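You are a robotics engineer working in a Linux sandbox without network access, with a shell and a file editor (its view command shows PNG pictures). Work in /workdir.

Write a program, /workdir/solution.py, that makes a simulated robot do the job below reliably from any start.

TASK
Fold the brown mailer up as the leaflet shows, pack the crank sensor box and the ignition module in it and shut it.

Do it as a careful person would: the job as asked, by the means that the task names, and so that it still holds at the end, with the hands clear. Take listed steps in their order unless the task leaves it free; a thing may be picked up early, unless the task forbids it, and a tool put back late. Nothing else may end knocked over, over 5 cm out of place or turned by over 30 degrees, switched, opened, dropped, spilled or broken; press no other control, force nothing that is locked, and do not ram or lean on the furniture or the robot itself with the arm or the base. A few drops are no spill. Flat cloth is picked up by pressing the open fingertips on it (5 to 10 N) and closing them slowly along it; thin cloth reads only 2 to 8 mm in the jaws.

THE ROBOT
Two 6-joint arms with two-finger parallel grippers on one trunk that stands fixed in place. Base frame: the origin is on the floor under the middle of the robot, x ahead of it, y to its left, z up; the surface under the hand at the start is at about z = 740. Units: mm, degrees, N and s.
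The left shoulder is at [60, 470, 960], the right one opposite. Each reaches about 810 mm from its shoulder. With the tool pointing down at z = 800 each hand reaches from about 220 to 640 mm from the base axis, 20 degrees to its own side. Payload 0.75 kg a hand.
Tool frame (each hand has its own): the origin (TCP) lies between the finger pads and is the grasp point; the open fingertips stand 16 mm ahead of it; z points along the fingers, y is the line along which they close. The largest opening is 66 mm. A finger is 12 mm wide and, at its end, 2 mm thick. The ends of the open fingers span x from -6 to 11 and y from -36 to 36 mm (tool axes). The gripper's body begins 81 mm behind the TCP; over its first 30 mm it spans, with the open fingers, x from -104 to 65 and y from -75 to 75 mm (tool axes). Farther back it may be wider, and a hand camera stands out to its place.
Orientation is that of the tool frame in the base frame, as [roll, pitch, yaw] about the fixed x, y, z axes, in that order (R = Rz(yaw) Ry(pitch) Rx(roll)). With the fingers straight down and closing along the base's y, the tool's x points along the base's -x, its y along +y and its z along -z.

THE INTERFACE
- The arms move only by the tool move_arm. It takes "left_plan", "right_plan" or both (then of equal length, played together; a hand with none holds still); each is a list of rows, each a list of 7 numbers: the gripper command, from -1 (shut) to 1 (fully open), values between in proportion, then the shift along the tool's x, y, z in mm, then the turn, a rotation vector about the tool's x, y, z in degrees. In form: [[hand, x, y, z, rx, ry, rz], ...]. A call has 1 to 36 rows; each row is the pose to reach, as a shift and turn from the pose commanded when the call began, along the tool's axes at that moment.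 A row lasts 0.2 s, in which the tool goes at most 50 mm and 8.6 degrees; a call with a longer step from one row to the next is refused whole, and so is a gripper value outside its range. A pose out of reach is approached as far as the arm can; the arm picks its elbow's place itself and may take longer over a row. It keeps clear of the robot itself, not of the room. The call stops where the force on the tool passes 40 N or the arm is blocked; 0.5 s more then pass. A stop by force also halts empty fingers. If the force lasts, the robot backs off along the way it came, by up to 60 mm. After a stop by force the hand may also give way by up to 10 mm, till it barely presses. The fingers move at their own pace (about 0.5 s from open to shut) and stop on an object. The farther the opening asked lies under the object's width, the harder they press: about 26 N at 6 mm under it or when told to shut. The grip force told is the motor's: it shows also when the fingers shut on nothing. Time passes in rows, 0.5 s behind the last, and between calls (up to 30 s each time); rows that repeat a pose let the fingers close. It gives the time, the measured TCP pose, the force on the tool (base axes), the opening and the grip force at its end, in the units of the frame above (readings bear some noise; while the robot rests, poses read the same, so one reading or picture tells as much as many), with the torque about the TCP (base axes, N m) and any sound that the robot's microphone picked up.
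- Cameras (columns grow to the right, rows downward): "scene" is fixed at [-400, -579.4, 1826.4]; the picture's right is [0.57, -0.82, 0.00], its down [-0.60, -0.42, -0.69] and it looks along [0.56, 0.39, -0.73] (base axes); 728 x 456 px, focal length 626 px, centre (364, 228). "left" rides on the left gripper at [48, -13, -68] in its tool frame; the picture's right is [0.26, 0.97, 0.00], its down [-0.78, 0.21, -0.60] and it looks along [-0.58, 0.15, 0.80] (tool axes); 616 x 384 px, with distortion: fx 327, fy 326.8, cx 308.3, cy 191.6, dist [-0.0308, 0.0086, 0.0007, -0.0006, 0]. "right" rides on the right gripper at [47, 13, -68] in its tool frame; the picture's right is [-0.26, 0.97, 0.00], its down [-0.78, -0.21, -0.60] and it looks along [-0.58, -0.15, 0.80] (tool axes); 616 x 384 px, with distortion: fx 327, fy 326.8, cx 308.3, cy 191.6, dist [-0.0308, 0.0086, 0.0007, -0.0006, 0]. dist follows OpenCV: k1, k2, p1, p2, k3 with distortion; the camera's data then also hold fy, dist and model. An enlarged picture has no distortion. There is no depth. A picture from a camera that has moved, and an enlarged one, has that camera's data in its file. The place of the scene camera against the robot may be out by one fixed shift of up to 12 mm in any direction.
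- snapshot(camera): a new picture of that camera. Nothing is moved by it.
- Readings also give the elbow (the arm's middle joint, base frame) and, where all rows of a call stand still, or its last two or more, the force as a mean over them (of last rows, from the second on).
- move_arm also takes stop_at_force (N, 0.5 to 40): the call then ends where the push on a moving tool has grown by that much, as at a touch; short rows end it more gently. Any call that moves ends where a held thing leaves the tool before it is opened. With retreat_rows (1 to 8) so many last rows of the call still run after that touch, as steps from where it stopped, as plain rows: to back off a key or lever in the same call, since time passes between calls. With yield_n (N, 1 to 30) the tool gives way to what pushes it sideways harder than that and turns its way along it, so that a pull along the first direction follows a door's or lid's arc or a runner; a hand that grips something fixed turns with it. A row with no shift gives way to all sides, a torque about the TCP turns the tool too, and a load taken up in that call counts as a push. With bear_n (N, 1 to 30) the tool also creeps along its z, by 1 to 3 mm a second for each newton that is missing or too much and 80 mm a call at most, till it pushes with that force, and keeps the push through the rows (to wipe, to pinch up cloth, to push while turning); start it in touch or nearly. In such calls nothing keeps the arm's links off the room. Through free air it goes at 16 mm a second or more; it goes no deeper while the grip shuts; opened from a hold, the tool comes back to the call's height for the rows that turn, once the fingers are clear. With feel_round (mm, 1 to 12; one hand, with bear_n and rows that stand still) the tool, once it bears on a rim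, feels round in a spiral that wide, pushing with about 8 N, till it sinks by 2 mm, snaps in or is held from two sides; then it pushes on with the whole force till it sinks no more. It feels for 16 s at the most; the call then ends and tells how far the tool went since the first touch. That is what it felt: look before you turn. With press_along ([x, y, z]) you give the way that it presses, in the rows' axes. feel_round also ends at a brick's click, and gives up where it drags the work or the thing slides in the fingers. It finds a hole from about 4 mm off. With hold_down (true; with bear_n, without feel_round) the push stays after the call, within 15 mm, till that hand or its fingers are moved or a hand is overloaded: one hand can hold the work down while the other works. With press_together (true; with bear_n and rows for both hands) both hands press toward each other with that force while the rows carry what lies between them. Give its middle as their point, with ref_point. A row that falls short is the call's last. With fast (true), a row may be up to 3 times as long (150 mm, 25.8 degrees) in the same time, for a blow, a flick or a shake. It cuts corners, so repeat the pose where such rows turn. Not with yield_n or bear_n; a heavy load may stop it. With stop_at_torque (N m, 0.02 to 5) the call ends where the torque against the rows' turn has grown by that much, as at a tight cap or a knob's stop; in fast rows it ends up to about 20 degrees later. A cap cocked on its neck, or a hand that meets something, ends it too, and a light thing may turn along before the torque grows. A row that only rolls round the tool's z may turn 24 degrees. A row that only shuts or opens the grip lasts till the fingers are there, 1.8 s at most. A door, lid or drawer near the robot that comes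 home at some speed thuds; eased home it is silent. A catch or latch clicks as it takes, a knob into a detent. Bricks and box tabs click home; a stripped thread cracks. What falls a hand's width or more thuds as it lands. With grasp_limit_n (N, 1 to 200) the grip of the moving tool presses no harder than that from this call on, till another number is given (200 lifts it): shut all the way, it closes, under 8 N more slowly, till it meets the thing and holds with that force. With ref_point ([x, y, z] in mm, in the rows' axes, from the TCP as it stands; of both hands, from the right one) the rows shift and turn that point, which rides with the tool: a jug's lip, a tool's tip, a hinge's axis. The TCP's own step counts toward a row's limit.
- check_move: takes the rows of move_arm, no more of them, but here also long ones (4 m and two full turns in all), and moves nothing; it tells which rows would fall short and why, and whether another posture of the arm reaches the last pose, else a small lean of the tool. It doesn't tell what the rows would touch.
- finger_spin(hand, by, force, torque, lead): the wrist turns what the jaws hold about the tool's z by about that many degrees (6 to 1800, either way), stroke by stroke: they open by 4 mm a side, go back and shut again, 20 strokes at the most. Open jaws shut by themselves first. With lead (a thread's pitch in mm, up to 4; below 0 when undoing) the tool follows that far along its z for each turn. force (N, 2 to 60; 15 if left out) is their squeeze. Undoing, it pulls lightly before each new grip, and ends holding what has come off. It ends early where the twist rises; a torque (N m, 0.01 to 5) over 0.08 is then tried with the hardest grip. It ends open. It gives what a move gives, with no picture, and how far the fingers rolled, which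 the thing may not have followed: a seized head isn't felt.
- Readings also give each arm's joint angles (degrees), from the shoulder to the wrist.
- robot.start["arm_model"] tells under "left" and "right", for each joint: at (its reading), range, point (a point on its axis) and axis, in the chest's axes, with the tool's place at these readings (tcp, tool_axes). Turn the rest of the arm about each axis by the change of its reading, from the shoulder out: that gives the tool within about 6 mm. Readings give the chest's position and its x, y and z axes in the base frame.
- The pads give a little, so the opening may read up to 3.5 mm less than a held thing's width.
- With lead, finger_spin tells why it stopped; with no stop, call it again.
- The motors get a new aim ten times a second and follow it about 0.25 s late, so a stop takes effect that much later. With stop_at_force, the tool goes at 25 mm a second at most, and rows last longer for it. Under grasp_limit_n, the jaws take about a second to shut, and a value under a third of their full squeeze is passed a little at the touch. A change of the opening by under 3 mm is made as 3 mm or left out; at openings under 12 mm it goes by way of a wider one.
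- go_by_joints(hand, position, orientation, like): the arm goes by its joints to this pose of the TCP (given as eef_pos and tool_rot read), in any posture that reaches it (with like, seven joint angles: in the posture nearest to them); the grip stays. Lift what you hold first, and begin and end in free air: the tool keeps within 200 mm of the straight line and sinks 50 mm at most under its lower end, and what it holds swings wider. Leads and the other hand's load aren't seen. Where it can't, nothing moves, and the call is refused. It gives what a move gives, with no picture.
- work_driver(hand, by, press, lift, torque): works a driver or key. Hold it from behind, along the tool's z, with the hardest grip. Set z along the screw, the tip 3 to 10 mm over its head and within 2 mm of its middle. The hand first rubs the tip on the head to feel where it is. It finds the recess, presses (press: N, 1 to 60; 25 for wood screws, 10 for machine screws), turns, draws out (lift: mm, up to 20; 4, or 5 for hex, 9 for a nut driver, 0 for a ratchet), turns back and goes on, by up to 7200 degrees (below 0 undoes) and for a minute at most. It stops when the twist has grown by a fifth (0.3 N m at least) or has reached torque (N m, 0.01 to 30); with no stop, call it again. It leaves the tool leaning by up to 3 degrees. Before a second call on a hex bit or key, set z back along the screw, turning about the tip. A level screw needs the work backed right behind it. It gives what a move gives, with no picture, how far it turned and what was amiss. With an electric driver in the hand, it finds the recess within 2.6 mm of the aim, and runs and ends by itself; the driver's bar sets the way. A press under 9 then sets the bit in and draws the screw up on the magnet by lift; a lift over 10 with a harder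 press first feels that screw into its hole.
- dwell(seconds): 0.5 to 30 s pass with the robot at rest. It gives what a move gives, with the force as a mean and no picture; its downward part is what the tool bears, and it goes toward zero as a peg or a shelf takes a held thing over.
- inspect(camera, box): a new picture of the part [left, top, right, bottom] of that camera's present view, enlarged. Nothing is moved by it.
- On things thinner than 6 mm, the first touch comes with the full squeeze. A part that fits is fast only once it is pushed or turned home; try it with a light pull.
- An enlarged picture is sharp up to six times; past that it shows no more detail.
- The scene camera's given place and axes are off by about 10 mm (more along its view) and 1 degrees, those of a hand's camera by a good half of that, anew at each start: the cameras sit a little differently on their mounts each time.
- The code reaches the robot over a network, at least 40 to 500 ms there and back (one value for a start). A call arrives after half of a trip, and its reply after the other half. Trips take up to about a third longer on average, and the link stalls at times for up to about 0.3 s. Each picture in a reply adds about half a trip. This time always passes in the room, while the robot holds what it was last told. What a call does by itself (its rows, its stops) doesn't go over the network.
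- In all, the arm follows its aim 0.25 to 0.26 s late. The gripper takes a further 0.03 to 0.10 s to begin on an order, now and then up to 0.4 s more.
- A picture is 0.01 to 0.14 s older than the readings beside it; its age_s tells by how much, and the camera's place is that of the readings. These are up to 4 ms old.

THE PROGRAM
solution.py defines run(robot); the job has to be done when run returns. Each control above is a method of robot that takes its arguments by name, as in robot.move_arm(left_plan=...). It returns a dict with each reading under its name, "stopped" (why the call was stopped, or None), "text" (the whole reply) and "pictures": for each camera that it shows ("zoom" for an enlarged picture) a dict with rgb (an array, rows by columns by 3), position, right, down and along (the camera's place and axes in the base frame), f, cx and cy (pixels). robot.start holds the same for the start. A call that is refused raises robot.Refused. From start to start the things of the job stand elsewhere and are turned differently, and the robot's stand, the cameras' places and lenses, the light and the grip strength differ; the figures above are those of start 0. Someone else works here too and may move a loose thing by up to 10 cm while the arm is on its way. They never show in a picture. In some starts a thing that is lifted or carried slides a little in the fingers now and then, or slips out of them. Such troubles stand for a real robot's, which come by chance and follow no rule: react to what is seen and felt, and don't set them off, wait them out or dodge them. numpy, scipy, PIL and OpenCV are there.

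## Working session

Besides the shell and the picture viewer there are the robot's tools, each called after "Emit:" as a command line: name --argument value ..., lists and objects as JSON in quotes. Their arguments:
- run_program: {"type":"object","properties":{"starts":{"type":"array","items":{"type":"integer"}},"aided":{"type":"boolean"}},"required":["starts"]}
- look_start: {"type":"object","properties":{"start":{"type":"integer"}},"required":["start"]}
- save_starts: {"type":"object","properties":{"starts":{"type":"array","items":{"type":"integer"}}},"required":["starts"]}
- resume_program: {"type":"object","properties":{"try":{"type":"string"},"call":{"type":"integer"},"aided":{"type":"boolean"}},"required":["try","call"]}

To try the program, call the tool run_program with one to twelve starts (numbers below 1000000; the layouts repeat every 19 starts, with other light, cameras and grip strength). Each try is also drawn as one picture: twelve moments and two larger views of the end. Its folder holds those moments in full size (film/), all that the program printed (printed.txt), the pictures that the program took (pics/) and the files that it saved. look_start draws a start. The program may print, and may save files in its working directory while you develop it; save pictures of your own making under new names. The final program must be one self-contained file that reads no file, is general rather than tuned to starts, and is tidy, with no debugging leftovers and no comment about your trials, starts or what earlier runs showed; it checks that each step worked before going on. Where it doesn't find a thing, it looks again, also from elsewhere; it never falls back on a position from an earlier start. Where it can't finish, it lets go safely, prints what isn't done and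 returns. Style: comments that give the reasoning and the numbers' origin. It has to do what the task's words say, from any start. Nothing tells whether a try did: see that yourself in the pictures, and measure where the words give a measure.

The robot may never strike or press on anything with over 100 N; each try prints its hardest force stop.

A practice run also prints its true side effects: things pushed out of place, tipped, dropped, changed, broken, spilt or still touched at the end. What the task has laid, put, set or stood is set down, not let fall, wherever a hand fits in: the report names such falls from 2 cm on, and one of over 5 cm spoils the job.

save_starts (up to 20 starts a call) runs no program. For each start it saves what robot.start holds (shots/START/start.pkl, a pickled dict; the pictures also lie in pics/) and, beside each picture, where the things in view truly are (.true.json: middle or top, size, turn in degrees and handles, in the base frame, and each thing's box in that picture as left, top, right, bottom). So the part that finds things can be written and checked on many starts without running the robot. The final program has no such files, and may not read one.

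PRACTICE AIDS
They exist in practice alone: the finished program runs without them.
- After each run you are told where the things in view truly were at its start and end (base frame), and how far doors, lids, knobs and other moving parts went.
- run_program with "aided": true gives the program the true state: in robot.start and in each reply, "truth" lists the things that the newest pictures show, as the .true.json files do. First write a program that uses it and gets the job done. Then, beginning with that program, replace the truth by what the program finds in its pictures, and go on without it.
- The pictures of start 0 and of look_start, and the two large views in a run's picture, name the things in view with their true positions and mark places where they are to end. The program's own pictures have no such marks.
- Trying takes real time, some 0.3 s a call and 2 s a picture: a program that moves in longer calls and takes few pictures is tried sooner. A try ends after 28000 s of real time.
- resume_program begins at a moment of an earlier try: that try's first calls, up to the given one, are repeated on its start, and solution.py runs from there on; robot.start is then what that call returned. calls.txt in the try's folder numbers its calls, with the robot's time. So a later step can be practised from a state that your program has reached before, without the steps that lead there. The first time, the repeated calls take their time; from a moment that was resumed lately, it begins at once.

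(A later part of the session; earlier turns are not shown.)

Emit:
run_program --starts '[200,201,202,203,204,205,206,207,208,209,210,218]' --aided true

```text
start 200: the program ran to its end; ended at 1122 s after 620 calls; force stops 0; side effects: none; picture: runs/077_start200/film.png
truly, at the start (base frame, mm): brown mailer middle [316.0, 13.0, 741.0], turned -122.0 degrees; crank sensor box middle [344.0, -372.0, 749.0], turned -7.0 degrees; brown mailer inside top [320.0, 11.0, 743.0], turned -122.0 degrees; ignition module middle [440.0, 343.0, 748.0], turned -143.0 degrees; brown mailer right back ear middle [327.0, -128.0, 741.0], turned to 0.0 degrees (shut 90.0, open 0.0); brown mailer right lid wing middle [404.0, -166.0, 741.0], turned to 0.0 degrees (shut 90.0, open 0.0); brown mailer left front ear middle [306.0, 155.0, 741.0], turned to -0.0 degrees (shut 90.0, open 0.0); brown mailer right outer wall middle [250.0, -92.0, 741.0], turned to -0.0 degrees (shut 90.0, open 0.0); brown mailer back wall middle [389.0, -32.0, 741.0], turned to -0.0 degrees (shut 90.0, open 0.0); brown mailer left outer wall middle [383.0, 119.0, 741.0], turned to -0.0 degrees (shut 90.0, open 0.0); brown mailer left wall top middle [402.0, 149.0, 741.0], turned to 0.0 degrees (shut 90.0, open 0.0); brown mailer left inner wall middle [420.0, 178.0, 741.0], turned to 0.0 degrees (shut 90.0, open 0.0); brown mailer lid middle [460.0, -77.0, 741.0], turned to -0.0 degrees (shut 90.0, open 0.0); brown mailer front wall middle [244.0, 59.0, 741.0], turned to 0.0 degrees (shut 90.0, open 0.0); brown mailer left back ear middle [448.0, 65.0, 741.0], turned to 0.0 degrees (shut 90.0, open 0.0); brown mailer tuck flap middle [528.0, -120.0, 741.0], turned to -0.0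 degrees (shut 90.0, open 0.0)
truly, at the end (base frame, mm): brown mailer middle [418.0, -6.0, 741.0], turned -92.0 degrees; crank sensor box middle [424.0, -33.0, 752.0], turned -1.0 degrees; brown mailer inside top [422.0, -6.0, 743.0], turned -92.0 degrees; ignition module middle [428.0, 25.0, 751.0], turned 178.0 degrees; brown mailer right wall top middle [415.0, -96.0, 805.0], turned to 88.3 degrees (shut 90.0, open 0.0); brown mailer left wall top middle [421.0, 84.0, 805.0], turned to 88.3 degrees (shut 90.0, open 0.0); brown mailer right outer wall middle [415.0, -99.0, 773.0], turned to 89.6 degrees (shut 90.0, open 0.0); brown mailer left outer wall middle [421.0, 88.0, 773.0], turned to 89.6 degrees (shut 90.0, open 0.0); brown mailer right inner wall middle [415.0, -92.0, 774.0], turned to 91.0 degrees (shut 90.0, open 0.0); brown mailer left inner wall middle [421.0, 81.0, 774.0], turned to 91.1 degrees (shut 90.0, open 0.0); brown mailer right lid wing middle [417.0, -87.0, 779.0], turned to 90.7 degrees (shut 90.0, open 0.0); brown mailer left lid wing middle [422.0, 76.0, 779.0], turned to 90.0 degrees (shut 90.0, open 0.0); brown mailer right back ear middle [445.0, -97.0, 771.0], turned to 89.5 degrees (shut 90.0, open 0.0); brown mailer lid middle [418.0, -6.0, 802.0], turned to 91.5 degrees (shut 90.0, open 0.0); brown mailer tuck flap middle [367.0, -4.0, 772.0], turned to 88.1 degrees (shut 90.0, open 0.0); brown mailer front wall middle [364.0, -4.0, 773.0], turned to 89.3 degrees (shut 90.0, open 0.0)
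truly, parts that move: brown mailer right back ear turns from 90 (shut) to 0 (open) degrees: 0 at the start, -29.6 to 154 on the way, 89.5 at the end; brown mailer right lid wing turns from 90 (shut) to 0 (open) degrees: 0 at the start, -19.2 to 154.3 on the way, 90.7 at the end; brown mailer left front ear turns from 90 (shut) to 0 (open) degrees: -0 at the start, -25.6 to 161.2 on the way, 89.5 at the end; brown mailer right outer wall turns from 90 (shut) to 0 (open) degrees: -0 at the start, -0.1 to 90.4 on the way, 89.6 at the end; brown mailer back wall turns from 90 (shut) to 0 (open) degrees: -0 at the start, -0 to 148.6 on the way, 91 at the end; brown mailer left outer wall turns from 90 (shut) to 0 (open) degrees: -0 at the start, -0.9 to 90.4 on the way, 89.6 at the end; brown mailer left wall top turns from 90 (shut) to 0 (open) degrees: 0 at the start, -0.2 to 99 on the way, 88.3 at the end; brown mailer left inner wall turns from 90 (shut) to 0 (open) degrees: 0 at the start, 0 to 110.9 on the way, 91.1 at the end
Trying again: the crank sensor box is not in the hand
The mailer is folded, packed and shut.

start 201: the program ran to its end; ended at 1048 s after 617 calls; force stops 0; side effects: none; picture: runs/077_start201/film.png
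truly, at the start (base frame, mm): brown mailer middle [349.0, 74.0, 741.0], turned -115.0 degrees; crank sensor box middle [452.0, -296.0, 749.0], turned 178.0 degrees; brown mailer inside top [352.0, 72.0, 743.0], turned -115.0 degrees; ignition module middle [327.0, 415.0, 748.0], turned -97.0 degrees; brown mailer right back ear middle [376.0, -65.0, 741.0], turned to 0.0 degrees (shut 90.0, open 0.0); brown mailer right outer wall middle [295.0, -39.0, 741.0], turned to -0.0 degrees (shut 90.0, open 0.0); brown mailer right wall top middle [280.0, -71.0, 741.0], turned to 0.0 degrees (shut 90.0, open 0.0); brown mailer right inner wall middle [265.0, -102.0, 741.0], turned to 0.0 degrees (shut 90.0, open 0.0); brown mailer right lid wing middle [457.0, -94.0, 741.0], turned to 0.0 degrees (shut 90.0, open 0.0); brown mailer back wall middle [426.0, 37.0, 741.0], turned to -0.0 degrees (shut 90.0, open 0.0); brown mailer right front ear middle [224.0, 7.0, 741.0], turned to -0.0 degrees (shut 90.0, open 0.0); brown mailer left front ear middle [322.0, 213.0, 741.0], turned to -0.0 degrees (shut 90.0, open 0.0); brown mailer left outer wall middle [403.0, 187.0, 741.0], turned to -0.0 degrees (shut 90.0, open 0.0); brown mailer left wall top middle [418.0, 218.0, 741.0], turned to 0.0 degrees (shut 90.0, open 0.0); brown mailer left inner wall middle [432.0, 249.0, 741.0], turned to 0.0 degrees (shut 90.0, open 0.0); brown mailer lid middle [502.0, 1.0, 741.0], turned to -0.0 degrees (shut 90.0, open 0.0)
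truly, at the end (base frame, mm): brown mailer middle [412.0, -3.0, 741.0], turned -91.0 degrees; crank sensor box middle [413.0, -32.0, 752.0], turned 179.0 degrees; brown mailer inside top [416.0, -3.0, 743.0], turned -91.0 degrees; ignition module middle [414.0, 28.0, 751.0], turned -1.0 degrees; brown mailer right wall top middle [410.0, -93.0, 805.0], turned to 89.8 degrees (shut 90.0, open 0.0); brown mailer left wall top middle [414.0, 88.0, 805.0], turned to 89.8 degrees (shut 90.0, open 0.0); brown mailer right outer wall middle [410.0, -96.0, 773.0], turned to 89.6 degrees (shut 90.0, open 0.0); brown mailer left outer wall middle [414.0, 91.0, 773.0], turned to 89.6 degrees (shut 90.0, open 0.0); brown mailer right inner wall middle [410.0, -89.0, 774.0], turned to 89.5 degrees (shut 90.0, open 0.0); brown mailer right lid wing middle [411.0, -85.0, 779.0], turned to 90.1 degrees (shut 90.0, open 0.0); brown mailer left inner wall middle [414.0, 84.0, 774.0], turned to 89.5 degrees (shut 90.0, open 0.0); brown mailer left lid wing middle [415.0, 80.0, 779.0], turned to 89.3 degrees (shut 90.0, open 0.0); brown mailer right back ear middle [439.0, -93.0, 771.0], turned to 89.5 degrees (shut 90.0, open 0.0); brown mailer lid middle [412.0, -3.0, 802.0], turned to 91.5 degrees (shut 90.0, open 0.0); brown mailer tuck flap middle [361.0, -1.0, 772.0], turned to 88.1 degrees (shut 90.0, open 0.0); brown mailer front wall middle [358.0, -1.0, 773.0], turned to 89.3 degrees (shut 90.0, open 0.0)
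truly, parts that move: brown mailer right back ear turns from 90 (shut) to 0 (open) degrees: 0 at the start, -40.8 to 161.8 on the way, 89.5 at the end; brown mailer right outer wall turns from 90 (shut) to 0 (open) degrees: -0 at the start, -0.1 to 90.4 on the way, 89.6 at the end; brown mailer right wall top turns from 90 (shut) to 0 (open) degrees: 0 at the start, -0.2 to 97.4 on the way, 89.8 at the end; brown mailer right inner wall turns from 90 (shut) to 0 (open) degrees: 0 at the start, 0 to 111.1 on the way, 89.5 at the end; brown mailer right lid wing turns from 90 (shut) to 0 (open) degrees: 0 at the start, -19 to 154.5 on the way, 90.1 at the end; brown mailer back wall turns from 90 (shut) to 0 (open) degrees: -0 at the start, -0 to 151.2 on the way, 91 at the end; brown mailer right front ear turns from 90 (shut) to 0 (open) degrees: -0 at the start, -26.1 to 159.8 on the way, 89.5 at the end; brown mailer left front ear turns from 90 (shut) to 0 (open) degrees: -0 at the start, -26.1 to 155.6 on the way, 89.5 at the end
The mailer is folded, packed and shut.

start 202: the program ran to its end; ended at 1133 s after 600 calls; force stops 0; side effects: none; picture: runs/077_start202/film.png
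truly, at the start (base frame, mm): brown mailer middle [349.0, -58.0, 741.0], turned -87.0 degrees; crank sensor box middle [336.0, -364.0, 749.0], turned 153.0 degrees; brown mailer inside top [353.0, -57.0, 743.0], turned -87.0 degrees; ignition module middle [399.0, 300.0, 748.0], turned -128.0 degrees; brown mailer right outer wall middle [356.0, -182.0, 741.0], turned to -0.0 degrees (shut 90.0, open 0.0); brown mailer right front ear middle [271.0, -176.0, 741.0], turned to -0.0 degrees (shut 90.0, open 0.0); brown mailer right wall top middle [358.0, -217.0, 741.0], turned to -0.0 degrees (shut 90.0, open 0.0); brown mailer front wall middle [264.0, -62.0, 741.0], turned to 0.0 degrees (shut 90.0, open 0.0); brown mailer right inner wall middle [360.0, -251.0, 741.0], turned to -0.0 degrees (shut 90.0, open 0.0); brown mailer right back ear middle [439.0, -167.0, 741.0], turned to 0.0 degrees (shut 90.0, open 0.0); brown mailer back wall middle [434.0, -53.0, 741.0], turned to -0.0 degrees (shut 90.0, open 0.0); brown mailer left front ear middle [259.0, 51.0, 742.0], turned to -0.0 degrees (shut 90.0, open 0.0); brown mailer left wall top middle [340.0, 102.0, 742.0], turned to -0.0 degrees (shut 90.0, open 0.0); brown mailer left outer wall middle [342.0, 67.0, 742.0], turned to -0.0 degrees (shut 90.0, open 0.0); brown mailer left inner wall middle [338.0, 136.0, 742.0], turned to -0.0 degrees (shut 90.0, open 0.0); brown mailer right lid wing middle [524.0, -153.0, 741.0], turned to 0.0 degrees (shut 90.0, open 0.0)
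truly, at the end (base frame, mm): brown mailer middle [411.0, 0.0, 741.0], turned -93.0 degrees; crank sensor box middle [413.0, -31.0, 752.0], turned 179.0 degrees; brown mailer inside top [415.0, 0.0, 743.0], turned -93.0 degrees; ignition module middle [419.0, 28.0, 751.0], turned 177.0 degrees; brown mailer left wall top middle [415.0, 90.0, 805.0], turned to 89.5 degrees (shut 90.0, open 0.0); brown mailer right wall top middle [406.0, -90.0, 805.0], turned to 88.5 degrees (shut 90.0, open 0.0); brown mailer left outer wall middle [415.0, 94.0, 773.0], turned to 89.6 degrees (shut 90.0, open 0.0); brown mailer right outer wall middle [406.0, -93.0, 773.0], turned to 89.6 degrees (shut 90.0, open 0.0); brown mailer left inner wall middle [415.0, 87.0, 774.0], turned to 89.8 degrees (shut 90.0, open 0.0); brown mailer left lid wing middle [416.0, 82.0, 779.0], turned to 90.3 degrees (shut 90.0, open 0.0); brown mailer right inner wall middle [406.0, -86.0, 774.0], turned to 90.9 degrees (shut 90.0, open 0.0); brown mailer right lid wing middle [408.0, -81.0, 779.0], turned to 90.9 degrees (shut 90.0, open 0.0); brown mailer right back ear middle [436.0, -91.0, 771.0], turned to 89.5 degrees (shut 90.0, open 0.0); brown mailer lid middle [411.0, 0.0, 802.0], turned to 91.5 degrees (shut 90.0, open 0.0); brown mailer tuck flap middle [359.0, 3.0, 772.0], turned to 88.1 degrees (shut 90.0, open 0.0); brown mailer front wall middle [356.0, 3.0, 773.0], turned to 89.3 degrees (shut 90.0, open 0.0)
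truly, parts that move: brown mailer right outer wall turns from 90 (shut) to 0 (open) degrees: -0 at the start, -0 to 90.5 on the way, 89.6 at the end; brown mailer right front ear turns from 90 (shut) to 0 (open) degrees: -0 at the start, -27.7 to 158 on the way, 89.5 at the end; brown mailer right wall top turns from 90 (shut) to 0 (open) degrees: -0 at the start, -0.3 to 98.5 on the way, 88.5 at the end; brown mailer front wall turns from 90 (shut) to 0 (open) degrees: 0 at the start, 0 to 148.4 on the way, 89.3 at the end; brown mailer right inner wall turns from 90 (shut) to 0 (open) degrees: -0 at the start, -0 to 111.3 on the way, 90.9 at the end; brown mailer right back ear turns from 90 (shut) to 0 (open) degrees: 0 at the start, -41.6 to 156.3 on the way, 89.5 at the end; brown mailer back wall turns from 90 (shut) to 0 (open) degrees: -0 at the start, -0 to 151.4 on the way, 91 at the end; brown mailer left front ear turns from 90 (shut) to 0 (open) degrees: -0 at the start, -27.7 to 159.7 on the way, 89.5 at the end
The mailer is folded, packed and shut.

start 203: the program ran to its end; ended at 1092 s after 609 calls; force stops 0; side effects: none; picture: runs/077_start203/film.png
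truly, at the start (base frame, mm): brown mailer middle [341.0, -84.0, 741.0], turned -99.0 degrees; crank sensor box middle [390.0, -412.0, 749.0], turned -66.0 degrees; brown mailer inside top [344.0, -85.0, 743.0], turned -99.0 degrees; ignition module middle [284.0, 171.0, 748.0], turned -10.0 degrees; brown mailer left outer wall middle [359.0, 39.0, 741.0], turned to -0.0 degrees (shut 90.0, open 0.0); brown mailer left wall top middle [364.0, 74.0, 741.0], turned to 0.0 degrees (shut 90.0, open 0.0); brown mailer left front ear middle [274.0, 41.0, 741.0], turned to -0.0 degrees (shut 90.0, open 0.0); brown mailer left back ear middle [441.0, 15.0, 741.0], turned to 0.0 degrees (shut 90.0, open 0.0); brown mailer left inner wall middle [370.0, 108.0, 741.0], turned to 0.0 degrees (shut 90.0, open 0.0); brown mailer front wall middle [256.0, -72.0, 741.0], turned to 0.0 degrees (shut 90.0, open 0.0); brown mailer back wall middle [425.0, -97.0, 741.0], turned to -0.0 degrees (shut 90.0, open 0.0); brown mailer right inner wall middle [311.0, -276.0, 741.0], turned to 0.0 degrees (shut 90.0, open 0.0); brown mailer right wall top middle [317.0, -242.0, 741.0], turned to 0.0 degrees (shut 90.0, open 0.0); brown mailer right back ear middle [407.0, -209.0, 741.0], turned to 0.0 degrees (shut 90.0, open 0.0); brown mailer right outer wall middle [322.0, -208.0, 741.0], turned to -0.0 degrees (shut 90.0, open 0.0); brown mailer left lid wing middle [524.0, -6.0, 741.0], turned to 0.0 degrees (shut 90.0, open 0.0)
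truly, at the end (base frame, mm): brown mailer middle [411.0, 6.0, 741.0], turned -90.0 degrees; crank sensor box middle [417.0, -29.0, 752.0], turned 1.0 degrees; ignition module middle [412.0, 40.0, 751.0], turned 0.0 degrees; brown mailer right wall top middle [411.0, -84.0, 805.0], turned to 87.9 degrees (shut 90.0, open 0.0); brown mailer left wall top middle [411.0, 96.0, 804.0], turned to 93.4 degrees (shut 90.0, open 0.0); brown mailer right outer wall middle [411.0, -88.0, 773.0], turned to 89.6 degrees (shut 90.0, open 0.0); brown mailer left outer wall middle [411.0, 99.0, 773.0], turned to 89.6 degrees (shut 90.0, open 0.0); brown mailer right inner wall middle [411.0, -81.0, 774.0], turned to 91.5 degrees (shut 90.0, open 0.0); brown mailer right lid wing middle [413.0, -75.0, 779.0], turned to 92.4 degrees (shut 90.0, open 0.0); brown mailer left inner wall middle [411.0, 92.0, 773.0], turned to 86.0 degrees (shut 90.0, open 0.0); brown mailer left lid wing middle [413.0, 88.0, 779.0], turned to 90.1 degrees (shut 90.0, open 0.0); brown mailer lid middle [412.0, 6.0, 802.0], turned to 91.5 degrees (shut 90.0, open 0.0); brown mailer tuck flap middle [360.0, 6.0, 772.0], turned to 88.1 degrees (shut 90.0, open 0.0); brown mailer front wall middle [357.0, 6.0, 773.0], turned to 89.3 degrees (shut 90.0, open 0.0); brown mailer back wall middle [465.0, 6.0, 773.0], turned to 91.0 degrees (shut 90.0, open 0.0)
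truly, parts that move: brown mailer left outer wall turns from 90 (shut) to 0 (open) degrees: -0 at the start, -0.7 to 90.4 on the way, 89.6 at the end; brown mailer left wall top turns from 90 (shut) to 0 (open) degrees: 0 at the start, -0.3 to 99.2 on the way, 93.4 at the end; brown mailer left front ear turns from 90 (shut) to 0 (open) degrees: -0 at the start, -28.7 to 158.1 on the way, 89.5 at the end; brown mailer left back ear turns from 90 (shut) to 0 (open) degrees: 0 at the start, -34.8 to 157.4 on the way, 89.5 at the end; brown mailer left inner wall turns from 90 (shut) to 0 (open) degrees: 0 at the start, 0 to 111 on the way, 86 at the end; brown mailer front wall turns from 90 (shut) to 0 (open) degrees: 0 at the start, 0 to 149 on the way, 89.3 at the end; brown mailer back wall turns from 90 (shut) to 0 (open) degrees: -0 at the start, -0 to 150 on the way, 91 at the end; brown mailer right inner wall turns from 90 (shut) to 0 (open) degrees: 0 at the start, 0 to 110.9 on the way, 91.5 at the end
The mailer is folded, packed and shut.

start 204: the program ran to its end; ended at 1304 s after 611 calls; force stops 0; side effects: none; picture: runs/077_start204/film.png
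truly, at the start (base frame, mm): brown mailer middle [323.0, 3.0, 741.0], turned -73.0 degrees; crank sensor box middle [421.0, -244.0, 749.0], turned 17.0 degrees; brown mailer inside top [327.0, 4.0, 743.0], turned -73.0 degrees; ignition module middle [332.0, 370.0, 748.0], turned -179.0 degrees; brown mailer left back ear middle [371.0, 136.0, 741.0], turned to 0.0 degrees (shut 90.0, open 0.0); brown mailer left inner wall middle [267.0, 189.0, 741.0], turned to 0.0 degrees (shut 90.0, open 0.0); brown mailer left wall top middle [277.0, 156.0, 741.0], turned to 0.0 degrees (shut 90.0, open 0.0); brown mailer left lid wing middle [455.0, 153.0, 741.0], turned to 0.0 degrees (shut 90.0, open 0.0); brown mailer right front ear middle [276.0, -130.0, 741.0], turned to -0.0 degrees (shut 90.0, open 0.0); brown mailer left outer wall middle [287.0, 123.0, 741.0], turned to -0.0 degrees (shut 90.0, open 0.0); brown mailer front wall middle [242.0, -22.0, 741.0], turned to 0.0 degrees (shut 90.0, open 0.0); brown mailer right outer wall middle [360.0, -117.0, 741.0], turned to -0.0 degrees (shut 90.0, open 0.0); brown mailer right wall top middle [370.0, -150.0, 741.0], turned to 0.0 degrees (shut 90.0, open 0.0); brown mailer right inner wall middle [380.0, -183.0, 741.0], turned to 0.0 degrees (shut 90.0, open 0.0); brown mailer back wall middle [405.0, 28.0, 741.0], turned to -0.0 degrees (shut 90.0, open 0.0); brown mailer right back ear middle [437.0, -81.0, 741.0], turned to 0.0 degrees (shut 90.0, open 0.0)
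truly, at the end (base frame, mm): brown mailer middle [414.0, 5.0, 741.0], turned -93.0 degrees; crank sensor box middle [419.0, -29.0, 752.0], turned -2.0 degrees; brown mailer inside top [418.0, 5.0, 743.0], turned -93.0 degrees; ignition module middle [425.0, 36.0, 751.0], turned 178.0 degrees; brown mailer right wall top middle [410.0, -85.0, 805.0], turned to 89.6 degrees (shut 90.0, open 0.0); brown mailer left wall top middle [419.0, 95.0, 805.0], turned to 90.4 degrees (shut 90.0, open 0.0); brown mailer right outer wall middle [410.0, -89.0, 773.0], turned to 89.6 degrees (shut 90.0, open 0.0); brown mailer left outer wall middle [419.0, 98.0, 773.0], turned to 89.6 degrees (shut 90.0, open 0.0); brown mailer right inner wall middle [410.0, -81.0, 774.0], turned to 89.8 degrees (shut 90.0, open 0.0); brown mailer right lid wing middle [412.0, -76.0, 779.0], turned to 91.6 degrees (shut 90.0, open 0.0); brown mailer left inner wall middle [419.0, 91.0, 773.0], turned to 89.0 degrees (shut 90.0, open 0.0); brown mailer left lid wing middle [420.0, 86.0, 779.0], turned to 90.7 degrees (shut 90.0, open 0.0); brown mailer lid middle [415.0, 5.0, 802.0], turned to 91.5 degrees (shut 90.0, open 0.0); brown mailer tuck flap middle [363.0, 7.0, 772.0], turned to 88.1 degrees (shut 90.0, open 0.0); brown mailer front wall middle [360.0, 8.0, 773.0], turned to 89.3 degrees (shut 90.0, open 0.0); brown mailer back wall middle [468.0, 2.0, 773.0], turned to 91.0 degrees (shut 90.0, open 0.0)
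truly, parts that move: brown mailer left back ear turns from 90 (shut) to 0 (open) degrees: 0 at the start, -35.7 to 156.3 on the way, 89.5 at the end; brown mailer left inner wall turns from 90 (shut) to 0 (open) degrees: 0 at the start, 0 to 110.7 on the way, 89 at the end; brown mailer left wall top turns from 90 (shut) to 0 (open) degrees: 0 at the start, -0.1 to 98.6 on the way, 90.4 at the end; brown mailer left lid wing turns from 90 (shut) to 0 (open) degrees: 0 at the start, 0 to 154.6 on the way, 90.7 at the end; brown mailer right front ear turns from 90 (shut) to 0 (open) degrees: -0 at the start, -25.2 to 159.8 on the way, 89.5 at the end; brown mailer left outer wall turns from 90 (shut) to 0 (open) degrees: -0 at the start, -0.6 to 90.4 on the way, 89.6 at the end; brown mailer front wall turns from 90 (shut) to 0 (open) degrees: 0 at the start, 0 to 147.3 on the way, 89.3 at the end; brown mailer right outer wall turns from 90 (shut) to 0 (open) degrees: -0 at the start, -0.1 to 90.6 on the way, 89.6 at the end
The mailer is folded, packed and shut.

start 205: the program ran to its end; ended at 1098 s after 623 calls; force stops 0; side effects: none; picture: runs/077_start205/film.png
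truly, at the start (base frame, mm): brown mailer middle [306.0, -51.0, 741.0], turned -96.0 degrees; crank sensor box middle [462.0, -374.0, 749.0], turned -118.0 degrees; brown mailer inside top [310.0, -51.0, 743.0], turned -96.0 degrees; ignition module middle [339.0, 277.0, 748.0], turned -137.0 degrees; brown mailer left inner wall middle [327.0, 142.0, 741.0], turned to 0.0 degrees (shut 90.0, open 0.0); brown mailer left wall top middle [323.0, 108.0, 741.0], turned to 0.0 degrees (shut 90.0, open 0.0); brown mailer left back ear middle [402.0, 53.0, 741.0], turned to 0.0 degrees (shut 90.0, open 0.0); brown mailer left outer wall middle [319.0, 73.0, 741.0], turned to -0.0 degrees (shut 90.0, open 0.0); brown mailer left lid wing middle [486.0, 35.0, 741.0], turned to 0.0 degrees (shut 90.0, open 0.0); brown mailer left front ear middle [235.0, 71.0, 741.0], turned to -0.0 degrees (shut 90.0, open 0.0); brown mailer right outer wall middle [292.0, -175.0, 741.0], turned to -0.0 degrees (shut 90.0, open 0.0); brown mailer right wall top middle [288.0, -210.0, 741.0], turned to 0.0 degrees (shut 90.0, open 0.0); brown mailer right back ear middle [377.0, -173.0, 741.0], turned to 0.0 degrees (shut 90.0, open 0.0); brown mailer right inner wall middle [284.0, -244.0, 741.0], turned to 0.0 degrees (shut 90.0, open 0.0); brown mailer right front ear middle [209.0, -155.0, 741.0], turned to -0.0 degrees (shut 90.0, open 0.0); brown mailer back wall middle [391.0, -60.0, 741.0], turned to -0.0 degrees (shut 90.0, open 0.0)
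truly, at the end (base frame, mm): brown mailer middle [415.0, 11.0, 741.0], turned -93.0 degrees; crank sensor box middle [418.0, -22.0, 752.0], turned 178.0 degrees; brown mailer inside top [419.0, 10.0, 743.0], turned -93.0 degrees; ignition module middle [423.0, 44.0, 751.0], turned 177.0 degrees; brown mailer right wall top middle [410.0, -80.0, 805.0], turned to 87.7 degrees (shut 90.0, open 0.0); brown mailer left wall top middle [419.0, 101.0, 804.0], turned to 90.4 degrees (shut 90.0, open 0.0); brown mailer right outer wall middle [410.0, -83.0, 773.0], turned to 89.6 degrees (shut 90.0, open 0.0); brown mailer left outer wall middle [419.0, 104.0, 773.0], turned to 89.6 degrees (shut 90.0, open 0.0); brown mailer right inner wall middle [411.0, -76.0, 774.0], turned to 91.7 degrees (shut 90.0, open 0.0); brown mailer left inner wall middle [419.0, 97.0, 773.0], turned to 88.9 degrees (shut 90.0, open 0.0); brown mailer right lid wing middle [412.0, -71.0, 779.0], turned to 92.1 degrees (shut 90.0, open 0.0); brown mailer left lid wing middle [420.0, 92.0, 779.0], turned to 90.2 degrees (shut 90.0, open 0.0); brown mailer right back ear middle [440.0, -81.0, 771.0], turned to 89.5 degrees (shut 90.0, open 0.0); brown mailer lid middle [415.0, 11.0, 802.0], turned to 91.5 degrees (shut 90.0, open 0.0); brown mailer tuck flap middle [363.0, 13.0, 772.0], turned to 88.1 degrees (shut 90.0, open 0.0); brown mailer front wall middle [360.0, 13.0, 773.0], turned to 89.4 degrees (shut 90.0, open 0.0)
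truly, parts that move: brown mailer left inner wall turns from 90 (shut) to 0 (open) degrees: 0 at the start, 0 to 100.1 on the way, 88.9 at the end; brown mailer left wall top turns from 90 (shut) to 0 (open) degrees: 0 at the start, -0.2 to 98.9 on the way, 90.4 at the end; brown mailer left back ear turns from 90 (shut) to 0 (open) degrees: 0 at the start, -28.5 to 153.4 on the way, 89.5 at the end; brown mailer left outer wall turns from 90 (shut) to 0 (open) degrees: -0 at the start, -0.3 to 90.4 on the way, 89.6 at the end; brown mailer left lid wing turns from 90 (shut) to 0 (open) degrees: 0 at the start, -0.2 to 153.9 on the way, 90.2 at the end; brown mailer left front ear turns from 90 (shut) to 0 (open) degrees: -0 at the start, -27.7 to 157.5 on the way, 89.5 at the end; brown mailer right outer wall turns from 90 (shut) to 0 (open) degrees: -0 at the start, -0.1 to 90.5 on the way, 89.6 at the end; brown mailer right wall top turns from 90 (shut) to 0 (open) degrees: 0 at the start, -0.2 to 99 on the way, 87.7 at the end
The mailer is folded, packed and shut.

start 206: the program ran to its end; ended at 1220 s after 617 calls; force stops 0; side effects: none; picture: runs/077_start206/film.png
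truly, at the start (base frame, mm): brown mailer middle [323.0, -103.0, 741.0], turned -64.0 degrees; crank sensor box middle [415.0, -456.0, 749.0], turned 39.0 degrees; brown mailer inside top [327.0, -101.0, 743.0], turned -64.0 degrees; ignition module middle [367.0, 175.0, 748.0], turned -56.0 degrees; brown mailer left back ear middle [350.0, 36.0, 741.0], turned to 0.0 degrees (shut 90.0, open 0.0); brown mailer back wall middle [401.0, -66.0, 741.0], turned to -0.0 degrees (shut 90.0, open 0.0); brown mailer left outer wall middle [269.0, 10.0, 741.0], turned to -0.0 degrees (shut 90.0, open 0.0); brown mailer left wall top middle [254.0, 42.0, 741.0], turned to 0.0 degrees (shut 90.0, open 0.0); brown mailer left lid wing middle [431.0, 65.0, 741.0], turned to 0.0 degrees (shut 90.0, open 0.0); brown mailer lid middle [476.0, -30.0, 741.0], turned to -0.0 degrees (shut 90.0, open 0.0); brown mailer left inner wall middle [240.0, 73.0, 741.0], turned to 0.0 degrees (shut 90.0, open 0.0); brown mailer left front ear middle [198.0, -36.0, 741.0], turned to -0.0 degrees (shut 90.0, open 0.0); brown mailer front wall middle [246.0, -139.0, 741.0], turned to 0.0 degrees (shut 90.0, open 0.0); brown mailer right back ear middle [448.0, -169.0, 741.0], turned to 0.0 degrees (shut 90.0, open 0.0); brown mailer tuck flap middle [549.0, 5.0, 741.0], turned to -0.0 degrees (shut 90.0, open 0.0); brown mailer right lid wing middle [522.0, -124.0, 741.0], turned to 0.0 degrees (shut 90.0, open 0.0)
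truly, at the end (base frame, mm): brown mailer middle [410.0, 6.0, 741.0], turned -92.0 degrees; crank sensor box middle [412.0, -22.0, 752.0], turned 0.0 degrees; brown mailer inside top [414.0, 6.0, 743.0], turned -92.0 degrees; ignition module middle [413.0, 36.0, 751.0], turned -2.0 degrees; brown mailer left wall top middle [414.0, 96.0, 805.0], turned to 90.0 degrees (shut 90.0, open 0.0); brown mailer right wall top middle [407.0, -84.0, 805.0], turned to 88.0 degrees (shut 90.0, open 0.0); brown mailer left outer wall middle [414.0, 100.0, 773.0], turned to 89.6 degrees (shut 90.0, open 0.0); brown mailer right outer wall middle [406.0, -87.0, 773.0], turned to 89.6 degrees (shut 90.0, open 0.0); brown mailer right inner wall middle [407.0, -80.0, 774.0], turned to 91.3 degrees (shut 90.0, open 0.0); brown mailer left inner wall middle [413.0, 93.0, 774.0], turned to 89.3 degrees (shut 90.0, open 0.0); brown mailer left lid wing middle [415.0, 89.0, 779.0], turned to 89.1 degrees (shut 90.0, open 0.0); brown mailer right lid wing middle [408.0, -75.0, 779.0], turned to 90.9 degrees (shut 90.0, open 0.0); brown mailer right back ear middle [436.0, -85.0, 771.0], turned to 89.5 degrees (shut 90.0, open 0.0); brown mailer lid middle [410.0, 6.0, 802.0], turned to 91.5 degrees (shut 90.0, open 0.0); brown mailer tuck flap middle [359.0, 8.0, 772.0], turned to 88.1 degrees (shut 90.0, open 0.0); brown mailer front wall middle [356.0, 8.0, 773.0], turned to 89.3 degrees (shut 90.0, open 0.0)
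truly, parts that move: brown mailer left back ear turns from 90 (shut) to 0 (open) degrees: 0 at the start, -47 to 155.2 on the way, 89.5 at the end; brown mailer back wall turns from 90 (shut) to 0 (open) degrees: -0 at the start, -0.1 to 152.8 on the way, 91 at the end; brown mailer left outer wall turns from 90 (shut) to 0 (open) degrees: -0 at the start, -0.1 to 90.4 on the way, 89.6 at the end; brown mailer left wall top turns from 90 (shut) to 0 (open) degrees: 0 at the start, -0.2 to 98.5 on the way, 90 at the end; brown mailer left lid wing turns from 90 (shut) to 0 (open) degrees: 0 at the start, 0 to 151.9 on the way, 89.1 at the end; brown mailer lid turns from 90 (shut) to 0 (open) degrees: -0 at the start, -1.7 to 91.5 on the way, 91.5 at the end; brown mailer left inner wall turns from 90 (shut) to 0 (open) degrees: 0 at the start, 0 to 109.1 on the way, 89.3 at the end; brown mailer left front ear turns from 90 (shut) to 0 (open) degrees: -0 at the start, -27.2 to 153.5 on the way, 89.5 at the end
The mailer is folded, packed and shut.

start 207: the program ran to its end; ended at 1104 s after 615 calls; force stops 0; side effects: none; picture: runs/077_start207/film.png
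truly, at the start (base frame, mm): brown mailer middle [358.0, 65.0, 741.0], turned -62.0 degrees; crank sensor box middle [338.0, -290.0, 749.0], turned 120.0 degrees; brown mailer inside top [361.0, 67.0, 743.0], turned -62.0 degrees; ignition module middle [547.0, 296.0, 748.0], turned 16.0 degrees; brown mailer left lid wing middle [458.0, 237.0, 741.0], turned to 0.0 degrees (shut 90.0, open 0.0); brown mailer left back ear middle [378.0, 205.0, 741.0], turned to 0.0 degrees (shut 90.0, open 0.0); brown mailer left wall top middle [282.0, 206.0, 741.0], turned to 0.0 degrees (shut 90.0, open 0.0); brown mailer left outer wall middle [299.0, 175.0, 741.0], turned to -0.0 degrees (shut 90.0, open 0.0); brown mailer left inner wall middle [266.0, 236.0, 741.0], turned to 0.0 degrees (shut 90.0, open 0.0); brown mailer lid middle [507.0, 144.0, 741.0], turned to -0.0 degrees (shut 90.0, open 0.0); brown mailer back wall middle [433.0, 105.0, 741.0], turned to -0.0 degrees (shut 90.0, open 0.0); brown mailer tuck flap middle [578.0, 182.0, 741.0], turned to -0.0 degrees (shut 90.0, open 0.0); brown mailer left front ear middle [230.0, 125.0, 741.0], turned to -0.0 degrees (shut 90.0, open 0.0); brown mailer right front ear middle [337.0, -75.0, 741.0], turned to -0.0 degrees (shut 90.0, open 0.0); brown mailer front wall middle [282.0, 24.0, 741.0], turned to 0.0 degrees (shut 90.0, open 0.0); brown mailer right lid wing middle [557.0, 52.0, 741.0], turned to 0.0 degrees (shut 90.0, open 0.0)
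truly, at the end (base frame, mm): brown mailer middle [416.0, 3.0, 741.0], turned -91.0 degrees; crank sensor box middle [418.0, -29.0, 752.0], turned 1.0 degrees; brown mailer inside top [420.0, 2.0, 743.0], turned -91.0 degrees; ignition module middle [417.0, 33.0, 751.0], turned -1.0 degrees; brown mailer right wall top middle [415.0, -88.0, 805.0], turned to 88.8 degrees (shut 90.0, open 0.0); brown mailer left wall top middle [417.0, 93.0, 805.0], turned to 88.8 degrees (shut 90.0, open 0.0); brown mailer right outer wall middle [415.0, -91.0, 773.0], turned to 89.6 degrees (shut 90.0, open 0.0); brown mailer left outer wall middle [417.0, 96.0, 773.0], turned to 89.6 degrees (shut 90.0, open 0.0); brown mailer right inner wall middle [415.0, -84.0, 774.0], turned to 90.6 degrees (shut 90.0, open 0.0); brown mailer right lid wing middle [417.0, -79.0, 779.0], turned to 90.4 degrees (shut 90.0, open 0.0); brown mailer left inner wall middle [417.0, 89.0, 774.0], turned to 90.5 degrees (shut 90.0, open 0.0); brown mailer left lid wing middle [418.0, 84.0, 779.0], turned to 91.1 degrees (shut 90.0, open 0.0); brown mailer right back ear middle [445.0, -88.0, 771.0], turned to 89.5 degrees (shut 90.0, open 0.0); brown mailer lid middle [417.0, 3.0, 802.0], turned to 91.5 degrees (shut 90.0, open 0.0); brown mailer tuck flap middle [365.0, 3.0, 772.0], turned to 88.1 degrees (shut 90.0, open 0.0); brown mailer front wall middle [362.0, 3.0, 773.0], turned to 89.4 degrees (shut 90.0, open 0.0)
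truly, parts that move: brown mailer left lid wing turns from 90 (shut) to 0 (open) degrees: 0 at the start, 0 to 155.2 on the way, 91.1 at the end; brown mailer left back ear turns from 90 (shut) to 0 (open) degrees: 0 at the start, -40.2 to 156.5 on the way, 89.5 at the end; brown mailer left wall top turns from 90 (shut) to 0 (open) degrees: 0 at the start, -0.3 to 98.6 on the way, 88.8 at the end; brown mailer left outer wall turns from 90 (shut) to 0 (open) degrees: -0 at the start, -0.3 to 90.4 on the way, 89.6 at the end; brown mailer left inner wall turns from 90 (shut) to 0 (open) degrees: 0 at the start, 0 to 110.4 on the way, 90.5 at the end; brown mailer lid turns from 90 (shut) to 0 (open) degrees: -0 at the start, -1.4 to 91.5 on the way, 91.5 at the end; brown mailer back wall turns from 90 (shut) to 0 (open) degrees: -0 at the start, -0 to 151.1 on the way, 91 at the end; brown mailer tuck flap turns from 90 (shut) to 0 (open) degrees: -0 at the start, -0.3 to 127 on the way, 88.1 at the end
The mailer is folded, packed and shut.

start 208: the program ran to its end; ended at 1222 s after 641 calls; force stops 0; side effects: none; picture: runs/077_start208/film.png
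truly, at the start (base frame, mm): brown mailer middle [321.0, 61.0, 741.0], turned -107.0 degrees; crank sensor box middle [370.0, -220.0, 749.0], turned 45.0 degrees; brown mailer inside top [324.0, 60.0, 743.0], turned -107.0 degrees; ignition module middle [284.0, 323.0, 748.0], turned 41.0 degrees; brown mailer left inner wall middle [376.0, 247.0, 741.0], turned to 0.0 degrees (shut 90.0, open 0.0); brown mailer right outer wall middle [285.0, -59.0, 741.0], turned to -0.0 degrees (shut 90.0, open 0.0); brown mailer left wall top middle [366.0, 214.0, 741.0], turned to 0.0 degrees (shut 90.0, open 0.0); brown mailer right wall top middle [275.0, -92.0, 741.0], turned to 0.0 degrees (shut 90.0, open 0.0); brown mailer right front ear middle [207.0, -24.0, 741.0], turned to -0.0 degrees (shut 90.0, open 0.0); brown mailer right inner wall middle [265.0, -125.0, 741.0], turned to 0.0 degrees (shut 90.0, open 0.0); brown mailer right back ear middle [369.0, -72.0, 741.0], turned to 0.0 degrees (shut 90.0, open 0.0); brown mailer left outer wall middle [356.0, 180.0, 741.0], turned to -0.0 degrees (shut 90.0, open 0.0); brown mailer front wall middle [239.0, 85.0, 741.0], turned to 0.0 degrees (shut 90.0, open 0.0); brown mailer left back ear middle [434.0, 146.0, 741.0], turned to 0.0 degrees (shut 90.0, open 0.0); brown mailer back wall middle [403.0, 36.0, 741.0], turned to -0.0 degrees (shut 90.0, open 0.0); brown mailer left front ear middle [273.0, 194.0, 741.0], turned to -0.0 degrees (shut 90.0, open 0.0)
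truly, at the end (base frame, mm): brown mailer middle [412.0, -1.0, 741.0], turned -91.0 degrees; crank sensor box middle [415.0, -31.0, 752.0], turned 1.0 degrees; brown mailer inside top [416.0, -2.0, 743.0], turned -91.0 degrees; ignition module middle [415.0, 27.0, 751.0], turned -1.0 degrees; brown mailer right wall top middle [411.0, -92.0, 805.0], turned to 89.2 degrees (shut 90.0, open 0.0); brown mailer left wall top middle [413.0, 89.0, 805.0], turned to 89.2 degrees (shut 90.0, open 0.0); brown mailer right outer wall middle [411.0, -95.0, 773.0], turned to 89.6 degrees (shut 90.0, open 0.0); brown mailer left outer wall middle [413.0, 92.0, 773.0], turned to 89.6 degrees (shut 90.0, open 0.0); brown mailer right inner wall middle [411.0, -88.0, 774.0], turned to 90.2 degrees (shut 90.0, open 0.0); brown mailer left inner wall middle [413.0, 85.0, 774.0], turned to 90.2 degrees (shut 90.0, open 0.0); brown mailer right lid wing middle [412.0, -83.0, 779.0], turned to 92.4 degrees (shut 90.0, open 0.0); brown mailer left lid wing middle [414.0, 80.0, 779.0], turned to 90.1 degrees (shut 90.0, open 0.0); brown mailer lid middle [412.0, -1.0, 802.0], turned to 91.5 degrees (shut 90.0, open 0.0); brown mailer tuck flap middle [361.0, -1.0, 772.0], turned to 88.1 degrees (shut 90.0, open 0.0); brown mailer front wall middle [358.0, -1.0, 773.0], turned to 89.3 degrees (shut 90.0, open 0.0); brown mailer back wall middle [465.0, -2.0, 773.0], turned to 91.1 degrees (shut 90.0, open 0.0)
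truly, parts that move: brown mailer left inner wall turns from 90 (shut) to 0 (open) degrees: 0 at the start, 0 to 110.6 on the way, 90.2 at the end; brown mailer right outer wall turns from 90 (shut) to 0 (open) degrees: -0 at the start, -0.1 to 90.5 on the way, 89.6 at the end; brown mailer left wall top turns from 90 (shut) to 0 (open) degrees: 0 at the start, -0.2 to 99 on the way, 89.2 at the end; brown mailer right wall top turns from 90 (shut) to 0 (open) degrees: 0 at the start, -0.2 to 94.3 on the way, 89.2 at the end; brown mailer right front ear turns from 90 (shut) to 0 (open) degrees: -0 at the start, -23.9 to 159.9 on the way, 89.5 at the end; brown mailer right inner wall turns from 90 (shut) to 0 (open) degrees: 0 at the start, 0 to 111 on the way, 90.2 at the end; brown mailer right back ear turns from 90 (shut) to 0 (open) degrees: 0 at the start, -42.8 to 156.4 on the way, 89.5 at the end; brown mailer left outer wall turns from 90 (shut) to 0 (open) degrees: -0 at the start, -0.4 to 90.4 on the way, 89.6 at the end
Trying again: the ignition module is not in the hand
The mailer is folded, packed and shut.

start 209: the program ran to its end; ended at 1283 s after 660 calls; force stops 0; side effects: none; picture: runs/077_start209/film.png
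truly, at the start (base frame, mm): brown mailer middle [309.0, -156.0, 741.0], turned -57.0 degrees; crank sensor box middle [351.0, -497.0, 749.0], turned -80.0 degrees; brown mailer inside top [312.0, -153.0, 743.0], turned -57.0 degrees; ignition module middle [356.0, 251.0, 748.0], turned 79.0 degrees; brown mailer left back ear middle [317.0, -14.0, 741.0], turned to 0.0 degrees (shut 90.0, open 0.0); brown mailer left lid wing middle [394.0, 25.0, 741.0], turned to 0.0 degrees (shut 90.0, open 0.0); brown mailer back wall middle [381.0, -109.0, 741.0], turned to -0.0 degrees (shut 90.0, open 0.0); brown mailer lid middle [451.0, -63.0, 741.0], turned to -0.0 degrees (shut 90.0, open 0.0); brown mailer left outer wall middle [241.0, -51.0, 741.0], turned to -0.0 degrees (shut 90.0, open 0.0); brown mailer left wall top middle [222.0, -21.0, 741.0], turned to 0.0 degrees (shut 90.0, open 0.0); brown mailer left inner wall middle [203.0, 7.0, 741.0], turned to 0.0 degrees (shut 90.0, open 0.0); brown mailer tuck flap middle [518.0, -20.0, 741.0], turned to -0.0 degrees (shut 90.0, open 0.0); brown mailer left front ear middle [176.0, -106.0, 741.0], turned to -0.0 degrees (shut 90.0, open 0.0); brown mailer right front ear middle [300.0, -297.0, 741.0], turned to -0.0 degrees (shut 90.0, open 0.0); brown mailer right lid wing middle [508.0, -151.0, 741.0], turned to 0.0 degrees (shut 90.0, open 0.0); brown mailer right back ear middle [441.0, -205.0, 741.0], turned to 0.0 degrees (shut 90.0, open 0.0)
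truly, at the end (base frame, mm): brown mailer middle [403.0, 0.0, 741.0], turned -92.0 degrees; crank sensor box middle [409.0, -33.0, 752.0], turned -1.0 degrees; brown mailer inside top [407.0, 0.0, 743.0], turned -92.0 degrees; ignition module middle [409.0, 31.0, 751.0], turned 178.0 degrees; brown mailer right wall top middle [400.0, -90.0, 805.0], turned to 89.9 degrees (shut 90.0, open 0.0); brown mailer left wall top middle [405.0, 90.0, 804.0], turned to 93.3 degrees (shut 90.0, open 0.0); brown mailer right outer wall middle [400.0, -94.0, 773.0], turned to 89.6 degrees (shut 90.0, open 0.0); brown mailer left outer wall middle [406.0, 93.0, 773.0], turned to 89.6 degrees (shut 90.0, open 0.0); brown mailer right inner wall middle [400.0, -86.0, 774.0], turned to 89.4 degrees (shut 90.0, open 0.0); brown mailer right lid wing middle [402.0, -82.0, 779.0], turned to 90.2 degrees (shut 90.0, open 0.0); brown mailer right back ear middle [430.0, -91.0, 771.0], turned to 89.5 degrees (shut 90.0, open 0.0); brown mailer left inner wall middle [405.0, 86.0, 773.0], turned to 86.0 degrees (shut 90.0, open 0.0); brown mailer left lid wing middle [406.0, 81.0, 779.0], turned to 91.6 degrees (shut 90.0, open 0.0); brown mailer lid middle [403.0, 0.0, 802.0], turned to 91.5 degrees (shut 90.0, open 0.0); brown mailer tuck flap middle [352.0, 1.0, 772.0], turned to 88.1 degrees (shut 90.0, open 0.0); brown mailer front wall middle [349.0, 2.0, 773.0], turned to 89.3 degrees (shut 90.0, open 0.0)
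truly, parts that move: brown mailer left back ear turns from 90 (shut) to 0 (open) degrees: 0 at the start, -32.4 to 156.3 on the way, 89.5 at the end; brown mailer left lid wing turns from 90 (shut) to 0 (open) degrees: 0 at the start, 0 to 155.9 on the way, 91.6 at the end; brown mailer back wall turns from 90 (shut) to 0 (open) degrees: -0 at the start, -0 to 149.4 on the way, 91 at the end; brown mailer lid turns from 90 (shut) to 0 (open) degrees: -0 at the start, -1.9 to 91.5 on the way, 91.5 at the end; brown mailer left outer wall turns from 90 (shut) to 0 (open) degrees: -0 at the start, -0.2 to 90.4 on the way, 89.6 at the end; brown mailer left wall top turns from 90 (shut) to 0 (open) degrees: 0 at the start, -1.5 to 99 on the way, 93.3 at the end; brown mailer left inner wall turns from 90 (shut) to 0 (open) degrees: 0 at the start, 0 to 110.6 on the way, 86 at the end; brown mailer tuck flap turns from 90 (shut) to 0 (open) degrees: -0 at the start, -0 to 126.9 on the way, 88.1 at the end
The mailer is folded, packed and shut.

start 210: the program ran to its end; ended at 1190 s after 628 calls; force stops 0; side effects: none; picture: runs/077_start210/film.png
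truly, at the start (base frame, mm): brown mailer middle [354.0, -11.0, 741.0], turned -97.0 degrees; crank sensor box middle [348.0, -336.0, 749.0], turned 139.0 degrees; brown mailer inside top [358.0, -11.0, 743.0], turned -97.0 degrees; ignition module middle [453.0, 235.0, 750.0], turned -117.0 degrees; brown mailer right inner wall middle [332.0, -204.0, 741.0], turned to 0.0 degrees (shut 90.0, open 0.0); brown mailer right wall top middle [336.0, -170.0, 741.0], turned to 0.0 degrees (shut 90.0, open 0.0); brown mailer right outer wall middle [340.0, -135.0, 741.0], turned to -0.0 degrees (shut 90.0, open 0.0); brown mailer right back ear middle [425.0, -133.0, 741.0], turned to 0.0 degrees (shut 90.0, open 0.0); brown mailer right front ear middle [257.0, -114.0, 742.0], turned to -0.0 degrees (shut 90.0, open 0.0); brown mailer right lid wing middle [511.0, -134.0, 741.0], turned to 0.0 degrees (shut 90.0, open 0.0); brown mailer back wall middle [439.0, -20.0, 741.0], turned to 0.0 degrees (shut 90.0, open 0.0); brown mailer front wall middle [269.0, -1.0, 742.0], turned to -0.0 degrees (shut 90.0, open 0.0); brown mailer left front ear middle [283.0, 112.0, 742.0], turned to -0.0 degrees (shut 90.0, open 0.0); brown mailer lid middle [522.0, -30.0, 741.0], turned to -0.0 degrees (shut 90.0, open 0.0); brown mailer left outer wall middle [368.0, 113.0, 741.0], turned to -0.0 degrees (shut 90.0, open 0.0); brown mailer left wall top middle [372.0, 148.0, 741.0], turned to -0.0 degrees (shut 90.0, open 0.0)
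truly, at the end (base frame, mm): brown mailer middle [414.0, 2.0, 741.0], turned -92.0 degrees; crank sensor box middle [413.0, -30.0, 752.0], turned 179.0 degrees; brown mailer inside top [418.0, 2.0, 743.0], turned -92.0 degrees; ignition module middle [417.0, 32.0, 751.0], turned -3.0 degrees; brown mailer right wall top middle [410.0, -88.0, 805.0], turned to 88.7 degrees (shut 90.0, open 0.0); brown mailer left wall top middle [418.0, 92.0, 805.0], turned to 89.5 degrees (shut 90.0, open 0.0); brown mailer right outer wall middle [410.0, -91.0, 773.0], turned to 89.6 degrees (shut 90.0, open 0.0); brown mailer left outer wall middle [418.0, 96.0, 773.0], turned to 89.6 degrees (shut 90.0, open 0.0); brown mailer right inner wall middle [411.0, -84.0, 774.0], turned to 90.6 degrees (shut 90.0, open 0.0); brown mailer right lid wing middle [412.0, -80.0, 779.0], turned to 89.2 degrees (shut 90.0, open 0.0); brown mailer left inner wall middle [418.0, 88.0, 774.0], turned to 89.8 degrees (shut 90.0, open 0.0); brown mailer left lid wing middle [419.0, 84.0, 779.0], turned to 89.1 degrees (shut 90.0, open 0.0); brown mailer right back ear middle [440.0, -89.0, 771.0], turned to 89.5 degrees (shut 90.0, open 0.0); brown mailer lid middle [415.0, 2.0, 802.0], turned to 91.5 degrees (shut 90.0, open 0.0); brown mailer tuck flap middle [363.0, 4.0, 772.0], turned to 88.1 degrees (shut 90.0, open 0.0); brown mailer front wall middle [360.0, 4.0, 773.0], turned to 89.3 degrees (shut 90.0, open 0.0)
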